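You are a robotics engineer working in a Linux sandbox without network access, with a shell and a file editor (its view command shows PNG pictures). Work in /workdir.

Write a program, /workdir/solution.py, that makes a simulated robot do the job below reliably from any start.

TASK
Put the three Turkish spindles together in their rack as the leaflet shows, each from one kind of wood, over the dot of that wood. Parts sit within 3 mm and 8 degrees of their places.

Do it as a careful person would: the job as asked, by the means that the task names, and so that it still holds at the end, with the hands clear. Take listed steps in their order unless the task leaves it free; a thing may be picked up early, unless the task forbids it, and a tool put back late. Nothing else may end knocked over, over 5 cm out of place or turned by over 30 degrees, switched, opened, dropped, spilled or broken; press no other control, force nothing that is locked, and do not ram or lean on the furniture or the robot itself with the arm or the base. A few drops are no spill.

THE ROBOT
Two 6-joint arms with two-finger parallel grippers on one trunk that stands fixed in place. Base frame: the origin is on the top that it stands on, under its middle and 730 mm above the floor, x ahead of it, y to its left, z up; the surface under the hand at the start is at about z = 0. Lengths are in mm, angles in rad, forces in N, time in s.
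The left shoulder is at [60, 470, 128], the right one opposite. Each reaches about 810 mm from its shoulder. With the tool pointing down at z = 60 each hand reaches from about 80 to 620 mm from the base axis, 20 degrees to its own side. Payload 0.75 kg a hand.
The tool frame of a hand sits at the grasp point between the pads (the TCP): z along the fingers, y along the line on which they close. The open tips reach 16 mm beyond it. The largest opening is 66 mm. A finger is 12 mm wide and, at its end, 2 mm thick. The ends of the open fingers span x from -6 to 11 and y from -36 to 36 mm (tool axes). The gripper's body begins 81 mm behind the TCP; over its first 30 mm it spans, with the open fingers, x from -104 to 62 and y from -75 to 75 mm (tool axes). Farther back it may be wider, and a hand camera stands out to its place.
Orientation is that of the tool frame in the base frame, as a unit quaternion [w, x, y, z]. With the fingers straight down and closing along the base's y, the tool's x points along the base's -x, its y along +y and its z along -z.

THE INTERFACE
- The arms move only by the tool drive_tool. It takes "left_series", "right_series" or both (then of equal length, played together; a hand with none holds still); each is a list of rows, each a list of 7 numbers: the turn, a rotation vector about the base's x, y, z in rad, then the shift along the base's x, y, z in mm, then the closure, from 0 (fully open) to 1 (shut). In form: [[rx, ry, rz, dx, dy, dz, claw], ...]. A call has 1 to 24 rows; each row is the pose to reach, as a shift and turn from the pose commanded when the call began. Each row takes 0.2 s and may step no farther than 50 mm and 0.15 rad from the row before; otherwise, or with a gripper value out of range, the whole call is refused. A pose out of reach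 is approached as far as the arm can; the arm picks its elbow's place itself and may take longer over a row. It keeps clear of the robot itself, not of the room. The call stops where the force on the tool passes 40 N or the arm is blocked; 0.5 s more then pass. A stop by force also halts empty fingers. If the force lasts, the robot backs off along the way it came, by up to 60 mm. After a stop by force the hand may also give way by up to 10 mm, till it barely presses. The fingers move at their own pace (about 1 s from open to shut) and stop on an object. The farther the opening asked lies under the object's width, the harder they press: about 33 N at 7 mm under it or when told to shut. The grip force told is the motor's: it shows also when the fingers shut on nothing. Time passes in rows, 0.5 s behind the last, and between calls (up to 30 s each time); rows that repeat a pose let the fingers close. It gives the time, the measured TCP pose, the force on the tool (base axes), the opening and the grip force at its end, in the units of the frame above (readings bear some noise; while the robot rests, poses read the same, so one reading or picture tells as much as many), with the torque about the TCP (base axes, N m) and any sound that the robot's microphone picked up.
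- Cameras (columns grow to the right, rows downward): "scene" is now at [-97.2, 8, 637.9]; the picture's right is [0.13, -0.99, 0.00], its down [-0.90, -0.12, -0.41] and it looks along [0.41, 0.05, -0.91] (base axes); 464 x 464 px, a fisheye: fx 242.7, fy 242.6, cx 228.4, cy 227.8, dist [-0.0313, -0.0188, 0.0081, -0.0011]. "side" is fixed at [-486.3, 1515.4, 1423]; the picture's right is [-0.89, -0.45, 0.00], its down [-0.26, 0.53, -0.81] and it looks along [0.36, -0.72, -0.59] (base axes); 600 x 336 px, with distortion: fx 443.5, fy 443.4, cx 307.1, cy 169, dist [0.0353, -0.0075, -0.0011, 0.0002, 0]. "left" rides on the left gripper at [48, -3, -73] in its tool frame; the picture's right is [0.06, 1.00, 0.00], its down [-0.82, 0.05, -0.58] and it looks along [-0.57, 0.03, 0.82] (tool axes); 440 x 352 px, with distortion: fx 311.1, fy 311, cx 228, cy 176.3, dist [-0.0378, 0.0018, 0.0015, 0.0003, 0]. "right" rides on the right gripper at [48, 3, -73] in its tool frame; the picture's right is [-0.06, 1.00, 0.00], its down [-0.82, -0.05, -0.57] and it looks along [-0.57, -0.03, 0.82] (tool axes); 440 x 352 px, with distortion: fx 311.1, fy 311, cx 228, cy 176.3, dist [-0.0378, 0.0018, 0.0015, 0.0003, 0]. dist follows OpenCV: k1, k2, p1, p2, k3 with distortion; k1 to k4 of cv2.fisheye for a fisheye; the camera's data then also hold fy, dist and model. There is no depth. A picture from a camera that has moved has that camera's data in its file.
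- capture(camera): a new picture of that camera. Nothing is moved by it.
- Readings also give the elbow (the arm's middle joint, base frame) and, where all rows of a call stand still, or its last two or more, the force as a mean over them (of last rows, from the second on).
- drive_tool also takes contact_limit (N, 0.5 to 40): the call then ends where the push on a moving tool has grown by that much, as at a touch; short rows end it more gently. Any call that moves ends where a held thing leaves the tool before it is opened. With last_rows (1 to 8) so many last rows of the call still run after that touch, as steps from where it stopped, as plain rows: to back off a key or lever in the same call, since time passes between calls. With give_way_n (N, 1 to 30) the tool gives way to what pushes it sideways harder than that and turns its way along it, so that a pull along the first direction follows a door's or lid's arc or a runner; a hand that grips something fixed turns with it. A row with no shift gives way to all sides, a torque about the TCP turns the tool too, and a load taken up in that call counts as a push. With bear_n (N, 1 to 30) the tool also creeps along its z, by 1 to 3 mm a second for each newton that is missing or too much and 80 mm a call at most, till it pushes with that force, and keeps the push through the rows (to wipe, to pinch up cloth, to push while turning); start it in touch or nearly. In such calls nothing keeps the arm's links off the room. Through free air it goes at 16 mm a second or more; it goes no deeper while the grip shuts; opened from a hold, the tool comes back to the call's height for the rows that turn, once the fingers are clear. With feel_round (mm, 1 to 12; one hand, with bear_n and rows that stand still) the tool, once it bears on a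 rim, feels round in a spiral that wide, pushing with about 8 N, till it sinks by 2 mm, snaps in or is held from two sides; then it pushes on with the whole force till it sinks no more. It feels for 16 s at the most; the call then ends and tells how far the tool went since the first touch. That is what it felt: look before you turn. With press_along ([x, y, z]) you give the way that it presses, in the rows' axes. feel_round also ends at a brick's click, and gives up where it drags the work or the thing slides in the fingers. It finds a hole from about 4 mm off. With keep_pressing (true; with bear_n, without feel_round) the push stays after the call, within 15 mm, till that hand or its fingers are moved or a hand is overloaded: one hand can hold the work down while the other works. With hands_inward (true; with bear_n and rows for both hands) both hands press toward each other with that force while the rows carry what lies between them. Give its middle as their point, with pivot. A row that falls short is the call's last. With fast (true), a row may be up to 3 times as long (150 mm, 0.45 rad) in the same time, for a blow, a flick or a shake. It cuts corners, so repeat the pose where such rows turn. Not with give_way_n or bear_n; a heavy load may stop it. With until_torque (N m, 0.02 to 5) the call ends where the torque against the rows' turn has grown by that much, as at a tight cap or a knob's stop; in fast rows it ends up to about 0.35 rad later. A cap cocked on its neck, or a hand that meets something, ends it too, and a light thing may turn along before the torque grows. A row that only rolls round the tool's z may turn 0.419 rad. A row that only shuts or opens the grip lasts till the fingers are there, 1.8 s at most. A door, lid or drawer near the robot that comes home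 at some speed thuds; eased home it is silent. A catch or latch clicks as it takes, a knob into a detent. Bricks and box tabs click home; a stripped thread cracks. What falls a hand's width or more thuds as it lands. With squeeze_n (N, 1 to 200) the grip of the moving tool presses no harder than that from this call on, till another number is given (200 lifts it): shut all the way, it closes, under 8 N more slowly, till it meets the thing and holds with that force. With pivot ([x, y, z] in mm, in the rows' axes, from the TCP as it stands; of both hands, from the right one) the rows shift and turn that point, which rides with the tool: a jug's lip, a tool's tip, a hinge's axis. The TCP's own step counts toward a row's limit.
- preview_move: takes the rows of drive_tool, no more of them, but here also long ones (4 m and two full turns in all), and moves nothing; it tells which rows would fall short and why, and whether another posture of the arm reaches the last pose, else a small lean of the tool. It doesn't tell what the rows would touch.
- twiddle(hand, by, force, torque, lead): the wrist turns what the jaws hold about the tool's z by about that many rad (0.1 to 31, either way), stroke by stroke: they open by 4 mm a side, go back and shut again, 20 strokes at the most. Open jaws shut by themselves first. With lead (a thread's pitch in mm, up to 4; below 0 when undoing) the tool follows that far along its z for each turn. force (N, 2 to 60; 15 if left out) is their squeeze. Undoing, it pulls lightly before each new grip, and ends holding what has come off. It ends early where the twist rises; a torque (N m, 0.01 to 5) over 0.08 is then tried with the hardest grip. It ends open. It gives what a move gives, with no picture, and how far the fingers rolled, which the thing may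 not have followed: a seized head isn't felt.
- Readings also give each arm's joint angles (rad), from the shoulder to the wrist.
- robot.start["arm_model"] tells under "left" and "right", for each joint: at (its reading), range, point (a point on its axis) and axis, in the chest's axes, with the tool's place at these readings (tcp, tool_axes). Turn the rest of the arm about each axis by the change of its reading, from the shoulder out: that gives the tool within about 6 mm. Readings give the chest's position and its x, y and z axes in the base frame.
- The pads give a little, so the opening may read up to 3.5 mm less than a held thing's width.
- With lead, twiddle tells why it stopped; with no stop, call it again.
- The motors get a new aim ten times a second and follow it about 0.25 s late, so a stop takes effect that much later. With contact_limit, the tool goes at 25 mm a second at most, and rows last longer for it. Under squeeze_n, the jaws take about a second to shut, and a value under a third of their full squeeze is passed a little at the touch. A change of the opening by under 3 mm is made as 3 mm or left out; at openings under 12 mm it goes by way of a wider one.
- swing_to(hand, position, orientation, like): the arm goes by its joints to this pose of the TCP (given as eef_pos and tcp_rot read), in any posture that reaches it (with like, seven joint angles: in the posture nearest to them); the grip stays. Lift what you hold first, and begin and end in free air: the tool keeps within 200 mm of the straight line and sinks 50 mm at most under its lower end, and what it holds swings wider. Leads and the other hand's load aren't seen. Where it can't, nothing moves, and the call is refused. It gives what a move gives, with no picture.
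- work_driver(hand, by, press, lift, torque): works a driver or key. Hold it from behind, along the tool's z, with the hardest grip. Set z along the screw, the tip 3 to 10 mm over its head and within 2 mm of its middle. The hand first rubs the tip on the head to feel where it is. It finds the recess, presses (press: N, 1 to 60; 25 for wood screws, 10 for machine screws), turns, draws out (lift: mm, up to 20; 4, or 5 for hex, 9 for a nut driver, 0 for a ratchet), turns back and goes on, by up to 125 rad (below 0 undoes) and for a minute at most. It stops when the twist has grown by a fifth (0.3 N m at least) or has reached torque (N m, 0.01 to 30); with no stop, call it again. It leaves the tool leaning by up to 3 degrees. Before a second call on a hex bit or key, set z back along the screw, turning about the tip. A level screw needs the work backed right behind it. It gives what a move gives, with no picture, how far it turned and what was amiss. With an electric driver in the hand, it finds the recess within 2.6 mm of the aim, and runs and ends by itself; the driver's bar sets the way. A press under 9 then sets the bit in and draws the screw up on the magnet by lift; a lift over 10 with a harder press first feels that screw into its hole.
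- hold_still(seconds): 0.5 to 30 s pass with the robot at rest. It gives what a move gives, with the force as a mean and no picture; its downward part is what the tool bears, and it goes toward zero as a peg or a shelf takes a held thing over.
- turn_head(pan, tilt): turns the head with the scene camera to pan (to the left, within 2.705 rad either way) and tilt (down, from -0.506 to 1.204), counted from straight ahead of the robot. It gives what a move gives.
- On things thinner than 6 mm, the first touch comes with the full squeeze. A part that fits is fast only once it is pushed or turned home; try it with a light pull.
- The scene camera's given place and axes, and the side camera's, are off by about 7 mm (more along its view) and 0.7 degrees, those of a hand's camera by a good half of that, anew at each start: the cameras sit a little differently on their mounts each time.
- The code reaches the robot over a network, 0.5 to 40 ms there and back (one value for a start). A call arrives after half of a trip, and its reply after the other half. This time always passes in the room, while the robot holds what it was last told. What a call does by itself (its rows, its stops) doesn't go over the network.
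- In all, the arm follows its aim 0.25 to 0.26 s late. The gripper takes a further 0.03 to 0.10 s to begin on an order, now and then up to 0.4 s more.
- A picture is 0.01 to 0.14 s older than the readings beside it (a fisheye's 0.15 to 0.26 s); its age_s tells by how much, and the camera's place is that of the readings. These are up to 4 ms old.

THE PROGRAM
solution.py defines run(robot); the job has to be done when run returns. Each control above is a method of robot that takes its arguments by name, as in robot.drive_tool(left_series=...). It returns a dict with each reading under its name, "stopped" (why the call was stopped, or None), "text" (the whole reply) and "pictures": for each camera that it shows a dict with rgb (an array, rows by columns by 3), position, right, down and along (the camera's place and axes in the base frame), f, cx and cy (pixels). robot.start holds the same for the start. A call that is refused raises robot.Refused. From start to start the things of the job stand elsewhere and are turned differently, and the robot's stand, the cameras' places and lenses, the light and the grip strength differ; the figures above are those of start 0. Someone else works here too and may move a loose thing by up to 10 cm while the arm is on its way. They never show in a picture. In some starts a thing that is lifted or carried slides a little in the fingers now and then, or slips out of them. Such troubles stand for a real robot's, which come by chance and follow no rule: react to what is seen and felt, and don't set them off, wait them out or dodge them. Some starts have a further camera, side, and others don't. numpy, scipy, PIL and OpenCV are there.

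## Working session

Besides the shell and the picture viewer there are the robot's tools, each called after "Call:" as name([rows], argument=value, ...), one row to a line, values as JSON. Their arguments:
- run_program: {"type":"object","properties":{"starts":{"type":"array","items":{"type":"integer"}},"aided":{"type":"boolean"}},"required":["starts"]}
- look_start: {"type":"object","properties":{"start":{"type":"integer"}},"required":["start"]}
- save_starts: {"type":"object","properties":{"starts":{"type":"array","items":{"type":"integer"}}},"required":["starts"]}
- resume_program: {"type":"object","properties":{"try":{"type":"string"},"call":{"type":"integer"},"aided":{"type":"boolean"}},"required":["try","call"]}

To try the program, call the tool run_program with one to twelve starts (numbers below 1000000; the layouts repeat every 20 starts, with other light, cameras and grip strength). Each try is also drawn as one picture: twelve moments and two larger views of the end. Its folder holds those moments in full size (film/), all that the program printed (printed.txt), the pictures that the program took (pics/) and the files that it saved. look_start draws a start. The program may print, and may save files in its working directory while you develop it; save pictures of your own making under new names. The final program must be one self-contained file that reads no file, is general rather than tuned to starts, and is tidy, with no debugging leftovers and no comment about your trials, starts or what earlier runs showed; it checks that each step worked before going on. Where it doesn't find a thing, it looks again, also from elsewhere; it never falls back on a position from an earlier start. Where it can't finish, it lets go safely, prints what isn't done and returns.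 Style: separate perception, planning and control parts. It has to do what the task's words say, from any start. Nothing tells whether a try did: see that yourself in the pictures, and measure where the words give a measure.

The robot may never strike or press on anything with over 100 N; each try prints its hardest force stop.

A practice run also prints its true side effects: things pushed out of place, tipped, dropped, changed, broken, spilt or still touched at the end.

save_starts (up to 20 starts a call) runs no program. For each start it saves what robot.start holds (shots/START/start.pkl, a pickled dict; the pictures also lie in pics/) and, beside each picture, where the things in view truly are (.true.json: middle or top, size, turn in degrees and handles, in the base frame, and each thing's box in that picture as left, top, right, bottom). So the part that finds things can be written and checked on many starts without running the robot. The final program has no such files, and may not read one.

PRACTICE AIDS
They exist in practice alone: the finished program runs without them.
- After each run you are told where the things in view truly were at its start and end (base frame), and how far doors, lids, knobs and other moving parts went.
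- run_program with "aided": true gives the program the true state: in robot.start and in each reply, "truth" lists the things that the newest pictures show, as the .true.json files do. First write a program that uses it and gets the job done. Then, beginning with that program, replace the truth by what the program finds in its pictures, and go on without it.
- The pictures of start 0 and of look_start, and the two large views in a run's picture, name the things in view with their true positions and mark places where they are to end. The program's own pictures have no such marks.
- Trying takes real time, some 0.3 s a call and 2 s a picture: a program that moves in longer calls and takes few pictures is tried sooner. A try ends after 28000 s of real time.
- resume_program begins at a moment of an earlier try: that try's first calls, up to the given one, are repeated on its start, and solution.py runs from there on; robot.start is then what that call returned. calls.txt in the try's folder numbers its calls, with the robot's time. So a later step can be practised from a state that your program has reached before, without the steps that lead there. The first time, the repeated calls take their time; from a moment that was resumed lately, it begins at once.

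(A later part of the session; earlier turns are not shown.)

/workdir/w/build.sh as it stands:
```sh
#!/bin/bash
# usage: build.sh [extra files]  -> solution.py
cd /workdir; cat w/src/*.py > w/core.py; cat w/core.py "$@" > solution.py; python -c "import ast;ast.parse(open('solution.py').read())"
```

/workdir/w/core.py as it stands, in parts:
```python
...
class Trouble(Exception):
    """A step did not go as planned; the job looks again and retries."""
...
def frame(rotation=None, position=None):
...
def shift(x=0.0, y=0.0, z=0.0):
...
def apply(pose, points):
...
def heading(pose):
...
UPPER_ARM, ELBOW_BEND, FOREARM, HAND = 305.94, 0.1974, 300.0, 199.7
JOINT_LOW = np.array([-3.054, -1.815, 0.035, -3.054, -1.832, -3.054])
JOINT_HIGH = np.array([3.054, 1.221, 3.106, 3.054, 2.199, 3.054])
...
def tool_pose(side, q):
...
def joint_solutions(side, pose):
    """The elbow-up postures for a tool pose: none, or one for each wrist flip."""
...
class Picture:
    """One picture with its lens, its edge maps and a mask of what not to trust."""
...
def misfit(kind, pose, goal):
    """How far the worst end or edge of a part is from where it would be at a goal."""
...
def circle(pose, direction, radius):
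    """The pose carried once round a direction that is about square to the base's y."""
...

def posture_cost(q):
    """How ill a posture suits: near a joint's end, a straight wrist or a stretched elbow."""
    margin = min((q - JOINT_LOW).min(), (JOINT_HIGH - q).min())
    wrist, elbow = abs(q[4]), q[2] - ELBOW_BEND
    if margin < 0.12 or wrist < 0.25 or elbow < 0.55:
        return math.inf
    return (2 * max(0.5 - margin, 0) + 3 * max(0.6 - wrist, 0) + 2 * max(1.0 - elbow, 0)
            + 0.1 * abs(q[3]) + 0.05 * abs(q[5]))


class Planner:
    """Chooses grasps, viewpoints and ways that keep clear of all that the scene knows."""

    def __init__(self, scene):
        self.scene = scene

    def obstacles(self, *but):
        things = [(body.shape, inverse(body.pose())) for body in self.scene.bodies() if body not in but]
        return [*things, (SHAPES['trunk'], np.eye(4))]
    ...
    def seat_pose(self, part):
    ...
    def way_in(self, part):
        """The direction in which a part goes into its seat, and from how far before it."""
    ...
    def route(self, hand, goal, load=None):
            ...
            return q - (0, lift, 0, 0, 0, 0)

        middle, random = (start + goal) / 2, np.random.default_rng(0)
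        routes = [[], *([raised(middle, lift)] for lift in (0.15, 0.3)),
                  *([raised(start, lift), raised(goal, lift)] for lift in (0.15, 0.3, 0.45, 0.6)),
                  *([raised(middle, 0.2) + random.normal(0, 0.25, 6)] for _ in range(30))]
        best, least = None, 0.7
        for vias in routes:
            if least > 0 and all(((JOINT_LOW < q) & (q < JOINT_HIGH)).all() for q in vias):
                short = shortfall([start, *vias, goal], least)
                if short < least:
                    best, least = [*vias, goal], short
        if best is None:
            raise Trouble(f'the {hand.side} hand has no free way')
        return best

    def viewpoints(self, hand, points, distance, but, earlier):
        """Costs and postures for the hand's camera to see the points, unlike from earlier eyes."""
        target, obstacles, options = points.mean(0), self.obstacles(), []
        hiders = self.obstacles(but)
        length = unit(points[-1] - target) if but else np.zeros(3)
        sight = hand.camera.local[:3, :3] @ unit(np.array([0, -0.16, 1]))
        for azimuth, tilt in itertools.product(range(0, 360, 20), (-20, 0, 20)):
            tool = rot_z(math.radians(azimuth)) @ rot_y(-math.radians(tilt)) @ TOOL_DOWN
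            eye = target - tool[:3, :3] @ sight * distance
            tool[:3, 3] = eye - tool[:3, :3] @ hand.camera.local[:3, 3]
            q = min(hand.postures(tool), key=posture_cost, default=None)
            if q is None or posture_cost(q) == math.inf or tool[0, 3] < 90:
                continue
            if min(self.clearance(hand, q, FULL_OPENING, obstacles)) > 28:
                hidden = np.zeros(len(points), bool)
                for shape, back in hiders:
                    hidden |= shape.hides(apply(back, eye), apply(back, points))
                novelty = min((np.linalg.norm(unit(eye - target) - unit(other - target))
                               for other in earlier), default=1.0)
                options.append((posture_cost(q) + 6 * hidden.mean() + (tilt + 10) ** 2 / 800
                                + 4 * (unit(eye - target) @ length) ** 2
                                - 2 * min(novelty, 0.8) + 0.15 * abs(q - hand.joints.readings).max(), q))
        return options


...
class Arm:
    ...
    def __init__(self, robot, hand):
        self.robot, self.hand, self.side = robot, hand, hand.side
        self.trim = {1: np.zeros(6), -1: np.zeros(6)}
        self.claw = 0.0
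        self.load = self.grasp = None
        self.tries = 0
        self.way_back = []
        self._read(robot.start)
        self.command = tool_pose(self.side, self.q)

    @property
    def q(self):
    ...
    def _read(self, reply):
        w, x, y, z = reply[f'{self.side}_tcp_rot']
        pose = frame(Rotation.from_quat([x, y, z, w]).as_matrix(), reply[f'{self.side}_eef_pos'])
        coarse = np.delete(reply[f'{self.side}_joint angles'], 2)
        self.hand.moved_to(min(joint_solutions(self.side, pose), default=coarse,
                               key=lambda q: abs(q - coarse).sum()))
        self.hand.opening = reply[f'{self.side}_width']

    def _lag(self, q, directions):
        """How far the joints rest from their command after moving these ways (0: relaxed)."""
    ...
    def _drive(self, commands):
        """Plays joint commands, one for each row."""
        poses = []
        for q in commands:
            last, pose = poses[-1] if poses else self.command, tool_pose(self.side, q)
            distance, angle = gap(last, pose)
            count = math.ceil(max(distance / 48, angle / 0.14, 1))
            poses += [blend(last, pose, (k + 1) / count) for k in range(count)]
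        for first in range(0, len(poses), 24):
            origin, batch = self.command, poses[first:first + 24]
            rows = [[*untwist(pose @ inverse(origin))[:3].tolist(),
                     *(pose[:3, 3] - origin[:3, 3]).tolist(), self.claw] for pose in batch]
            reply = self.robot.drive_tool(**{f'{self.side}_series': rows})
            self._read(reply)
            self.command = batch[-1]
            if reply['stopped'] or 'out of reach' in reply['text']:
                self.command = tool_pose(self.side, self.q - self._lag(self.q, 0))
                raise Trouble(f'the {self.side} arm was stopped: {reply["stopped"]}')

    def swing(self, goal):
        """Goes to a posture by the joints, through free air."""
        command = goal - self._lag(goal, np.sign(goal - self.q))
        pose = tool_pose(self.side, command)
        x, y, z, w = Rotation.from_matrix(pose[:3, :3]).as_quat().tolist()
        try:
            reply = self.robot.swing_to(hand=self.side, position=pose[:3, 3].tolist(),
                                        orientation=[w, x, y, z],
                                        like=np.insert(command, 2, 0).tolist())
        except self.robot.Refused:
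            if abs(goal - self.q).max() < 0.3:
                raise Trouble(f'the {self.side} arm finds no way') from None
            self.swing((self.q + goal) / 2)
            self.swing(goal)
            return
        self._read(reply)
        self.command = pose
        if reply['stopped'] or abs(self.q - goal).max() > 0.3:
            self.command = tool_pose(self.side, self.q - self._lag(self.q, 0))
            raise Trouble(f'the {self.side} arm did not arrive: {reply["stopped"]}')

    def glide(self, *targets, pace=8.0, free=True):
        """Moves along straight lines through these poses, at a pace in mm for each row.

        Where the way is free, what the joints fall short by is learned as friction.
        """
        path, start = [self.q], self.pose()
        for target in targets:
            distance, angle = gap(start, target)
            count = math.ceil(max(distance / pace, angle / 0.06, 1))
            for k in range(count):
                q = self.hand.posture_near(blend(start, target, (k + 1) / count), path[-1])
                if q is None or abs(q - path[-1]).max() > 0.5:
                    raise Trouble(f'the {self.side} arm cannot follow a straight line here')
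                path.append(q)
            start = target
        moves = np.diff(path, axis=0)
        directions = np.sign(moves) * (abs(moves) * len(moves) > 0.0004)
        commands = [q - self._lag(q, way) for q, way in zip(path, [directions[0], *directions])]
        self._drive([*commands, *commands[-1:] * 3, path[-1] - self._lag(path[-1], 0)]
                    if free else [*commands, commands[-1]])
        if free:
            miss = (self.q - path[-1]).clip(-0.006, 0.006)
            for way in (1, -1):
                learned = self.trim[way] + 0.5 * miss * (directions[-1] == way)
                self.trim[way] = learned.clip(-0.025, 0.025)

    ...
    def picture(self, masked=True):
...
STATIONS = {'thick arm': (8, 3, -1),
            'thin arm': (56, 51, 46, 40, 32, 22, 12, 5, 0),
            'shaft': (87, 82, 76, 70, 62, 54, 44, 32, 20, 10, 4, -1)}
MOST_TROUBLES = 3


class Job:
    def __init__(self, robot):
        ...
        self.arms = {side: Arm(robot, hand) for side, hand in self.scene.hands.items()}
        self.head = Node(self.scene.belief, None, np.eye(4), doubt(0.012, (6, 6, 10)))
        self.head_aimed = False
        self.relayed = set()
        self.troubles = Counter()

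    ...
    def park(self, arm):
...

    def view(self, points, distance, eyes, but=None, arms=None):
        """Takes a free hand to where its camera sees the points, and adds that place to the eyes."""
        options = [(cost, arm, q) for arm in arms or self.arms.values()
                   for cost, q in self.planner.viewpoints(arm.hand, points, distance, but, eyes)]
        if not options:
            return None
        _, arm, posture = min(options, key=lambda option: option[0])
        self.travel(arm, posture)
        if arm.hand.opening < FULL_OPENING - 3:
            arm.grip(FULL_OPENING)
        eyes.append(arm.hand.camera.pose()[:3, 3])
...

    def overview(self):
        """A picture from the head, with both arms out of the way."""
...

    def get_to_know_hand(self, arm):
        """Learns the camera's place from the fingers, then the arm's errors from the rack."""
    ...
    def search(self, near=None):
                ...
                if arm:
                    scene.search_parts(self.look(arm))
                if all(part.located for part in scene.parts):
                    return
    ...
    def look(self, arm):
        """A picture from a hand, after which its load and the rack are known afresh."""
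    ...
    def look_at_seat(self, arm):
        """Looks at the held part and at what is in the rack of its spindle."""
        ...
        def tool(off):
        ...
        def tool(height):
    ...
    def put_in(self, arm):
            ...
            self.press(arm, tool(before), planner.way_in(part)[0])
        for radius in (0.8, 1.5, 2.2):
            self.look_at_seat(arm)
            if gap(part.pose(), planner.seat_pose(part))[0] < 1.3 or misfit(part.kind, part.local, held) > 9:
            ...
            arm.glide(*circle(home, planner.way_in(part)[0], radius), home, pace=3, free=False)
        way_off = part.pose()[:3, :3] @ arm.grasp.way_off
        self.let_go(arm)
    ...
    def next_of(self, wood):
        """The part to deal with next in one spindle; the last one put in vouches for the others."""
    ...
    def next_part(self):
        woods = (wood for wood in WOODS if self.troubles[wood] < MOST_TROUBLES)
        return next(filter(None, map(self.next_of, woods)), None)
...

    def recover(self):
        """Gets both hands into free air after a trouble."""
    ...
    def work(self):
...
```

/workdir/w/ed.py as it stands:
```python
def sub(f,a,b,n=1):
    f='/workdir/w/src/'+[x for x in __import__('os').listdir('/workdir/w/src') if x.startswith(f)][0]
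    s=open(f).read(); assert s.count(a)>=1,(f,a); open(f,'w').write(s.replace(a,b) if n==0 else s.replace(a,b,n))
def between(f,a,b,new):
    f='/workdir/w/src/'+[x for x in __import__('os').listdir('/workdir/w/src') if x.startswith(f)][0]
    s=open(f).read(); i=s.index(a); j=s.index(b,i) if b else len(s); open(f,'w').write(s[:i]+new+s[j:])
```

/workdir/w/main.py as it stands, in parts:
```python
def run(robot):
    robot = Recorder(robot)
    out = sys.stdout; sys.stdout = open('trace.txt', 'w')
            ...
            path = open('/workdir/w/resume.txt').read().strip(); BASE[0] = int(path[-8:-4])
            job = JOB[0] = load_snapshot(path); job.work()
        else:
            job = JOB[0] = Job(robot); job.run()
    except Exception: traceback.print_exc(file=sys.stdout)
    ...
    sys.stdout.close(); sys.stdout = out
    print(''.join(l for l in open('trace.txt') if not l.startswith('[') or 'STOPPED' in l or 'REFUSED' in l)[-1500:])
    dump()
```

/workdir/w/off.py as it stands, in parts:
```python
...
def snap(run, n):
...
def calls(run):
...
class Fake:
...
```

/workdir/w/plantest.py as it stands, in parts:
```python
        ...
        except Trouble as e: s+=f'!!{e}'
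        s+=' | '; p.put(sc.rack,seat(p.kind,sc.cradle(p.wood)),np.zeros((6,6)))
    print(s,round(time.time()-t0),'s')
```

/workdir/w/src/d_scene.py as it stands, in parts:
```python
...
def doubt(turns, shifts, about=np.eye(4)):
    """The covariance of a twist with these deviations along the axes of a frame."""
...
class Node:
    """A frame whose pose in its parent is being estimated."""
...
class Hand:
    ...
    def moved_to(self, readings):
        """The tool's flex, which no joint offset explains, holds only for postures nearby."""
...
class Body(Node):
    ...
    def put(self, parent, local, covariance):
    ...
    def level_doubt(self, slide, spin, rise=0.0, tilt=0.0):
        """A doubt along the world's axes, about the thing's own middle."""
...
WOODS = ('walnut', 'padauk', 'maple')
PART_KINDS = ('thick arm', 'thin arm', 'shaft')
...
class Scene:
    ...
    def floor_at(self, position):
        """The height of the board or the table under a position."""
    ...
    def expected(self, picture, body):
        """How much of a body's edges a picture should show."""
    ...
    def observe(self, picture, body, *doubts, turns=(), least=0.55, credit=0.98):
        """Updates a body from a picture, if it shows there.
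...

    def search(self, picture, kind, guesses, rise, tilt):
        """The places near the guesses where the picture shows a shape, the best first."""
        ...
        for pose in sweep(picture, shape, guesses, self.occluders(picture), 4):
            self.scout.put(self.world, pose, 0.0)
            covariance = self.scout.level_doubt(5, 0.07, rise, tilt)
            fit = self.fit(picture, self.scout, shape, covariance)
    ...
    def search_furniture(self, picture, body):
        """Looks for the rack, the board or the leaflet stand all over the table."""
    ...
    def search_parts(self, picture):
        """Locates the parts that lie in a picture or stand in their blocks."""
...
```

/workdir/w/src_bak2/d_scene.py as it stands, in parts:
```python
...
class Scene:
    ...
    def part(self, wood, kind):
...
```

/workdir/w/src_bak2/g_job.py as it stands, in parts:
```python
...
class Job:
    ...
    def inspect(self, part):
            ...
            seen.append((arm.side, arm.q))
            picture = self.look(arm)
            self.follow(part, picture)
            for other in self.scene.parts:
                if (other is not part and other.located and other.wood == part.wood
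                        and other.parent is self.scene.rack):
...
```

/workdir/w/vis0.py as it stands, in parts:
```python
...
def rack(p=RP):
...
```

```bash
cd /workdir/w; python - <<'EOF'
from ed import *
sub('f',"""        coarse = np.delete(reply[f'{self.side}_joint angles'], 2)
        self.hand.moved_to(min(joint_solutions(self.side, pose), default=coarse,
                               key=lambda q: abs(q - coarse).sum()))
""","""        coarse = np.delete(reply[f'{self.side}_joint angles'], 2)
        fine = (q for q in joint_solutions(self.side, pose) if abs(q - coarse).max() < 0.02)
        self.hand.moved_to(next(fine, coarse))
""")
between('f',"    def swing(self, goal):","    def glide(","""    def swing(self, goal):
        \"\"\"Goes to a posture straight by the joints, in legs that the tool's path barely bends in.\"\"\"
        start, middle = self.q, (self.q + goal) / 2
        first, midway, last = (tool_pose(self.side, q)[:3, 3] for q in (start, middle, goal))
        straight = (midway[2] > min(first[2], last[2]) - 25
                    and np.linalg.norm(midway - (first + last) / 2) < 150)
        if not (straight and self._swing_leg(goal)):
            if abs(goal - start).max() < 0.3:
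                raise Trouble(f'the {self.side} arm finds no way')
            self.swing(middle)
            self.swing(goal)

    def _swing_leg(self, goal):
        command = goal - self._lag(goal, np.sign(goal - self.q))
        pose = tool_pose(self.side, command)
        x, y, z, w = Rotation.from_matrix(pose[:3, :3]).as_quat().tolist()
        try:
            reply = self.robot.swing_to(hand=self.side, position=pose[:3, 3].tolist(),
                                        orientation=[w, x, y, z],
                                        like=np.insert(command, 2, 0).tolist())
        except self.robot.Refused:
            return False
        self._read(reply)
        self.command = pose
        if reply['stopped']:
            self.command = tool_pose(self.side, self.q)
            raise Trouble(f'the {self.side} arm was stopped: {reply["stopped"]}')
        if abs(self.q - goal).max() > 0.3:
            raise Trouble(f'the {self.side} arm did not arrive')
        return True

""")
sub('f',"""                self.command = tool_pose(self.side, self.q - self._lag(self.q, 0))
                raise Trouble(f'the {self.side} arm was stopped: {reply["stopped"]}')""","""                self.command = tool_pose(self.side, self.q)
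                raise Trouble(f'the {self.side} arm was stopped: {reply["stopped"]}')""")
between('e',"def posture_cost(q):","class Planner","""def posture_cost(q):
    \"\"\"How ill a posture suits: near a joint's end, a straight wrist, a stretched or folded arm.\"\"\"
    margin = min((q - JOINT_LOW).min(), (JOINT_HIGH - q).min())
    wrist, elbow = abs(q[4]), q[2] - ELBOW_BEND
    out = UPPER_ARM * math.sin(q[1] + ELBOW_BEND) + FOREARM * math.sin(q[1] + q[2])
    if margin < 0.12 or wrist < 0.25 or elbow < 0.55 or out < 90 or q[0] < -0.7:
        return math.inf
    return (2 * max(0.5 - margin, 0) + 3 * max(0.6 - wrist, 0) + 2 * max(1.0 - elbow, 0)
            + 2 * max(-0.1 - q[0], 0) + 0.1 * abs(q[3]) + 0.05 * abs(q[5]))


""")
sub('e',"if least > 0 and all(((JOINT_LOW < q) & (q < JOINT_HIGH)).all() for q in vias):","if least > 0 and all(posture_cost(q) < math.inf for q in vias):")
sub('e',"itertools.product(range(0, 360, 20), (-20, 0, 20))","itertools.product(range(0, 360, 20), (-20, 0, 20, 35))")
sub('d',"""            self.scout.put(self.world, pose, 0.0)
""","""            pose = self.grounded(picture, shape, pose) if kind in PART_KINDS else pose
            self.scout.put(self.world, pose, 0.0)
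""")
sub('d',"""    def search(self, picture""","""    def grounded(self, picture, shape, pose):
        \"\"\"A guess moved along its line of sight if it is at the wrong one of board and table.\"\"\"
        corners = apply(pose, shape.corners)
        rise = np.mean([self.floor_at(corner) for corner in corners]) - corners[:, 2].min()
        ray = pose[:3, 3] - picture.camera.pose()[:3, 3]
        return shift(*ray * rise / ray[2]) @ pose if abs(rise) > 3.5 else pose

    def search(self, picture""")
sub('g',"""                    scene.search_parts(self.look(arm))
""","""                    picture = self.look(arm)
                    scene.observe(picture, scene.stand)
                    scene.search_parts(picture)
""")
between('g',"    def view(self","        _, arm, posture = min","""    def view(self, points, distance, eyes, but=None, arms=None):
        \"\"\"Takes a free hand to where its camera sees the points, and adds that place to the eyes.\"\"\"
        for farther in (0, 50, 100):
            options = [(cost, arm, q) for arm in arms or self.arms.values() for cost, q in
                       self.planner.viewpoints(arm.hand, points, distance + farther, but, eyes)]
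            if options:
                break
        else:
            return None
""")
between('g',"        for radius in (0.8, 1.5, 2.2):\n            self.look_at_seat","        way_off = part.pose()","""        lead = 0.0
        for radius in (0.8, 1.5, 2.2):
            self.look_at_seat(arm)
            direction = planner.way_in(part)[0]
            short = direction @ (planner.seat_pose(part) - part.pose())[:3, 3]
            if abs(short) < NEAR_ENOUGH[part.kind] or misfit(part.kind, part.local, held) > 9:
                break
            lead = np.clip(lead + 0.6 * short, -3, 3)
            home = tool(STATIONS[part.kind][-1] - lead)
            arm.glide(*circle(home, direction, radius * (part.kind != 'thin arm')), home, pace=3, free=False)
""")
sub('g',"MOST_TROUBLES =","NEAR_ENOUGH = {'thick arm': 1.6, 'thin arm': 0.8, 'shaft': 2.0}\nMOST_TROUBLES =")
EOF
./build.sh w/dev.py w/main.py
cat > t10.py <<'EOF'
from off import *
for run in sys.argv[1:]:
    C=calls(run); job=snap(run,45); sc=job.scene; print(run,'stand-rack',(sc.stand.pose()-sc.rack.pose())[:3,3])
    for n in range(job.at+1,job.at+42):
        if n>=len(C): break
        nm,kw,r=C[n]
        if r is None: continue
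        if nm=='capture':
            arm=job.arms[kw['camera']]; arm.robot=Fake(C,n-1,n); p=arm.picture(); sc.observe(p,sc.rack,sc.rack.level_doubt(1.5,.006))
            e=sc.expected(p,sc.stand); f=sc.observe(p,sc.stand)
            if e>5: print(n,'exp %.0f'%e,f and round(f.support,2),(sc.stand.pose()-sc.rack.pose())[:3,3],'%.3f'%(heading(sc.stand.pose())-heading(sc.rack.pose())))
        else: job.arms[kw.get('hand') or ('left' if 'left_series' in kw else 'right')]._read(r)
EOF
python t10.py 014_start9 014_start5 014_start13 014_start4
```

```text
014_start9 stand-rack [216.55  -0.68  -9.02]
42 exp 54 0.74 [217.41  -1.03  -9.1 ] 0.001
48 exp 29 0.71 [216.06  -0.62  -9.08] 0.000
54 exp 59 0.61 [216.86  -0.94  -9.05] 0.002
58 exp 118 0.57 [217.46  -1.03  -9.02] 0.006
60 exp 68 0.77 [217.39  -0.25  -9.24] 0.005
62 exp 92 0.61 [217.61  -0.59  -9.4 ] 0.007
64 exp 49 0.62 [217.51  -0.46  -9.4 ] 0.006
66 exp 127 0.72 [217.63  -0.33  -9.43] 0.007
77 exp 16 0.65 [217.73   0.26  -9.57] 0.008
79 exp 18 0.77 [217.7    0.08  -9.47] 0.007
014_start5 stand-rack [215.16  -0.17  -9.08]
42 exp 44 0.65 [215.71   0.65  -8.99] 0.029
44 exp 72 0.58 [220.75   0.29  -9.33] 0.024
48 exp 14 0.61 [219.81  -0.52  -9.35] 0.023
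53 exp 66 None [219.18  -0.7   -9.34] 0.020
57 exp 120 0.56 [218.68  -0.52  -9.49] 0.015
59 exp 33 0.82 [218.78  -0.46  -9.71] 0.016
61 exp 87 0.6 [218.96  -0.36  -9.78] 0.017
68 exp 47 0.58 [218.99  -0.47  -9.71] 0.016
014_start13 stand-rack [215.59  -1.72  -9.  ]
42 exp 45 0.7 [216.    -2.02  -9.08] -0.001
48 exp 23 0.76 [215.64  -2.44  -9.12] -0.004
53 exp 72 0.59 [216.76  -2.29  -8.99] 0.001
57 exp 120 0.59 [216.46  -2.2   -8.92] -0.002
59 exp 89 0.74 [216.5   -1.32  -9.02] -0.002
61 exp 98 0.68 [216.76  -1.56  -9.18] 0.000
63 exp 126 0.65 [216.53  -1.63  -9.23] -0.002
66 exp 66 0.7 [216.54  -1.57  -9.21] -0.001
014_start4 stand-rack [217.06  -1.01  -9.01]
42 exp 53 0.69 [217.06  -1.1   -9.05] 0.001
46 exp 28 0.63 [216.33  -2.33  -9.18] -0.001
48 exp 57 0.67 [216.51  -1.92  -9.19] -0.000
50 exp 65 0.73 [216.33  -1.91  -9.21] -0.001
53 exp 88 0.69 [216.1   -2.21  -9.43] -0.003
55 exp 36 0.75 [216.12  -2.25  -9.46] -0.003
57 exp 133 0.7 [215.71  -2.37  -9.5 ] -0.004
59 exp 15 0.73 [215.69  -2.41  -9.51] -0.004
61 exp 45 0.64 [215.82  -2.28  -9.6 ] -0.003
68 exp 60 0.71 [215.92  -2.32  -9.63] -0.004
71 exp 30 0.75 [215.96  -2.22  -9.69] -0.004
```

```bash
cd /workdir/w; python - <<'EOF'
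from ed import *
sub('g',"""                    picture = self.look(arm)
                    scene.observe(picture, scene.stand)
                    scene.search_parts(picture)
""","""                    scene.search_parts(self.look(arm))
""")
sub('g',"MOST_TROUBLES = 3\n","HEAD_AIMS = ((0.0, 0.95), (0.25, 1.05), (-0.25, 0.85))\nSECONDS_PER_SPINDLE = 800\n")
sub('g',"""        self.head = Node(self.scene.belief, None, np.eye(4), doubt(0.012, (6, 6, 10)))
        self.head_aimed = False
""","")
sub('g',"self.troubles = Counter()","self.seconds_spent = Counter()")
between('g',"    def overview(self):","    def get_to_know_hand","""    def overview(self, pan, tilt):
        \"\"\"A picture from the head, with both arms out of the way.\"\"\"
        for arm in self.arms.values():
            self.park(arm)
        self.robot.turn_head(pan=pan, tilt=tilt)
        data = self.robot.capture(camera='scene')['pictures']['scene']
        axes = Rotation.from_matrix(np.c_[data['right'], data['down'], data['along']]).as_matrix()
        head = Node(self.scene.belief, None, frame(axes, data['position']), doubt(0.012, (6, 6, 10)))
        return Picture(data, head)

    def get_ready(self, pan, tilt):
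        picture = self.overview(pan, tilt)
        for body in (self.scene.rack, self.scene.board, self.scene.stand):
            if not self.scene.search_furniture(picture, body):
                raise Trouble(f'the {body} is not to be seen')
        for arm in self.arms.values():
            self.get_to_know_hand(arm)

""")
sub('g',"woods = (wood for wood in WOODS if self.troubles[wood] < MOST_TROUBLES)","woods = (wood for wood in WOODS if self.seconds_spent[wood] < SECONDS_PER_SPINDLE)")
between('g',"    def recover(self):",None,"""    def attempt(self, step, *arguments):
        \"\"\"Takes a step and tells whether it worked; after a trouble, both hands get into free air.\"\"\"
        def works(action, *values):
            try:
                action(*values)
            except (Trouble, self.robot.Refused) as trouble:
                print(f'Note: {trouble}.')
                return False
            return True

        if works(step, *arguments):
            return True
        for arm in self.arms.values():
            if arm.load:
                works(self.feel_load, arm)
            works(self.withdraw, arm)
        return False

    def clock(self):
        return max(arm.time for arm in self.arms.values())

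    def assemble(self):
        while part := self.next_part():
            wood, began = part.wood, self.clock()
            self.attempt(self.advance, part)
            self.seconds_spent[wood] += max(self.clock() - began, 10)

    def check_again(self):
        \"\"\"Looks whether the work on one spindle has left the others as they were.\"\"\"
        for part in self.scene.parts:
            part.inspected = False
        self.assemble()

    def finish(self):
        \"\"\"Lays down what is still held, clears the hands and tells what is not done.\"\"\"
        for arm in self.arms.values():
            for _ in range(3):
                if arm.load:
                    self.attempt(self.put_down, arm)
            self.attempt(self.park, arm)
        for wood in WOODS:
            if part := self.next_of(wood):
                print(f'Not done: the {wood} spindle, from its {part.kind} on.')


def run(robot):
    job = Job(robot)
    if any(job.attempt(job.get_ready, *aim) for aim in HEAD_AIMS):
        job.assemble()
        job.check_again()
    job.finish()
""")
sub('f',"        self.hand.opening = reply[f'{self.side}_width']\n","        self.hand.opening, self.time = reply[f'{self.side}_width'], reply['time_s']\n")
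s=open('main.py').read()
s=s.replace("def run(robot):\n","_run = run\n_init = Job.__init__\ndef _i(self, robot): _init(self, robot); JOB[0] = self\nJob.__init__ = _i\ndef run(robot):\n").replace("job.work()","job.assemble(); job.check_again(); job.finish()").replace("job = JOB[0] = Job(robot); job.run()","_run(robot)").replace("not l.startswith('[') or 'STOPPED' in l or 'REFUSED' in l)[-1500:]","not l.startswith('['))[-700:]")
open('main.py','w').write(s)
s=open('off.py').read().replace("job.work()","job.assemble()"); open('off.py','w').write(s)
EOF
./build.sh w/dev.py w/main.py; sed -i 's/^            p.turn(pk.reach.turn); g,q=.*/            p.turn(pk.reach.turn); p.put(sc.world,inverse(pk.grasp.tool),0.); gr=pk.grasp.as_held(p); _,g,q=pl.drop_off(sc.hands[pk.side],p,gr); relayed=True/; s/^            p.local=g if.*; s+=/            p.local=g; s+=/; s/seat(p.kind,sc.cradle(p.wood))/sc.seat(p)/' plantest.py; (python plantest.py 0 4 9 13 & python plantest.py 7 2 12 1; wait)
```

```text
 7 L0.0 | R0.1>(136,0)L0.7 | R0.6 | L0.1>(210,300)L0.4 | R1.7 | R0.4 | L0.7>(136,-75)R0.0 | R0.7 | R0.3 |  3 s
 2 L2.4>(136,0)L0.0 | R0.3>(136,0)L0.7 | R0.5 | L1.0 | R1.0 | R0.4 | R2.3 | R0.7 | R0.4 |  3 s
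12 L0.4 | R0.1>(136,0)L0.7 | R0.6 | L0.5 | R1.7 | R0.4 | L0.2>(136,0)R0.0 | R0.7 | R0.3 |  2 s
 1 L0.1 | R0.1>(136,0)L0.7 | R0.6 | L0.5 | R1.7 | R0.4 | L1.6>(136,-75)R0.0 | R0.7 | R0.3 |  2 s
 0 L0.2 | R0.1>(136,0)L0.7 | R0.6 | L2.1 | R1.7 | R0.4 | L0.3>(136,75)R0.2 | R0.7 | R0.3 |  2 s
 4 L0.0>(210,300)L0.1 | R0.1>(136,0)L0.7 | R0.6 | L0.9 | R1.7 | R0.4 | L0.4>(136,75)R0.2 | R0.7 | R0.3 |  3 s
 9 L3.0>(210,300)L0.3 | R2.4 | R0.8 | L0.0>(136,0)R0.0 | R0.9 | R0.4 | L0.3>(136,-75)R0.0 | R0.7 | R0.5 |  3 s
13 L3.7>(112,225)L0.2 | R2.4 | R0.8 | L0.0>(136,0)R0.0 | R0.9 | R0.4 | L0.0>(136,0)R0.0 | R0.7 | R0.5 |  4 s
```

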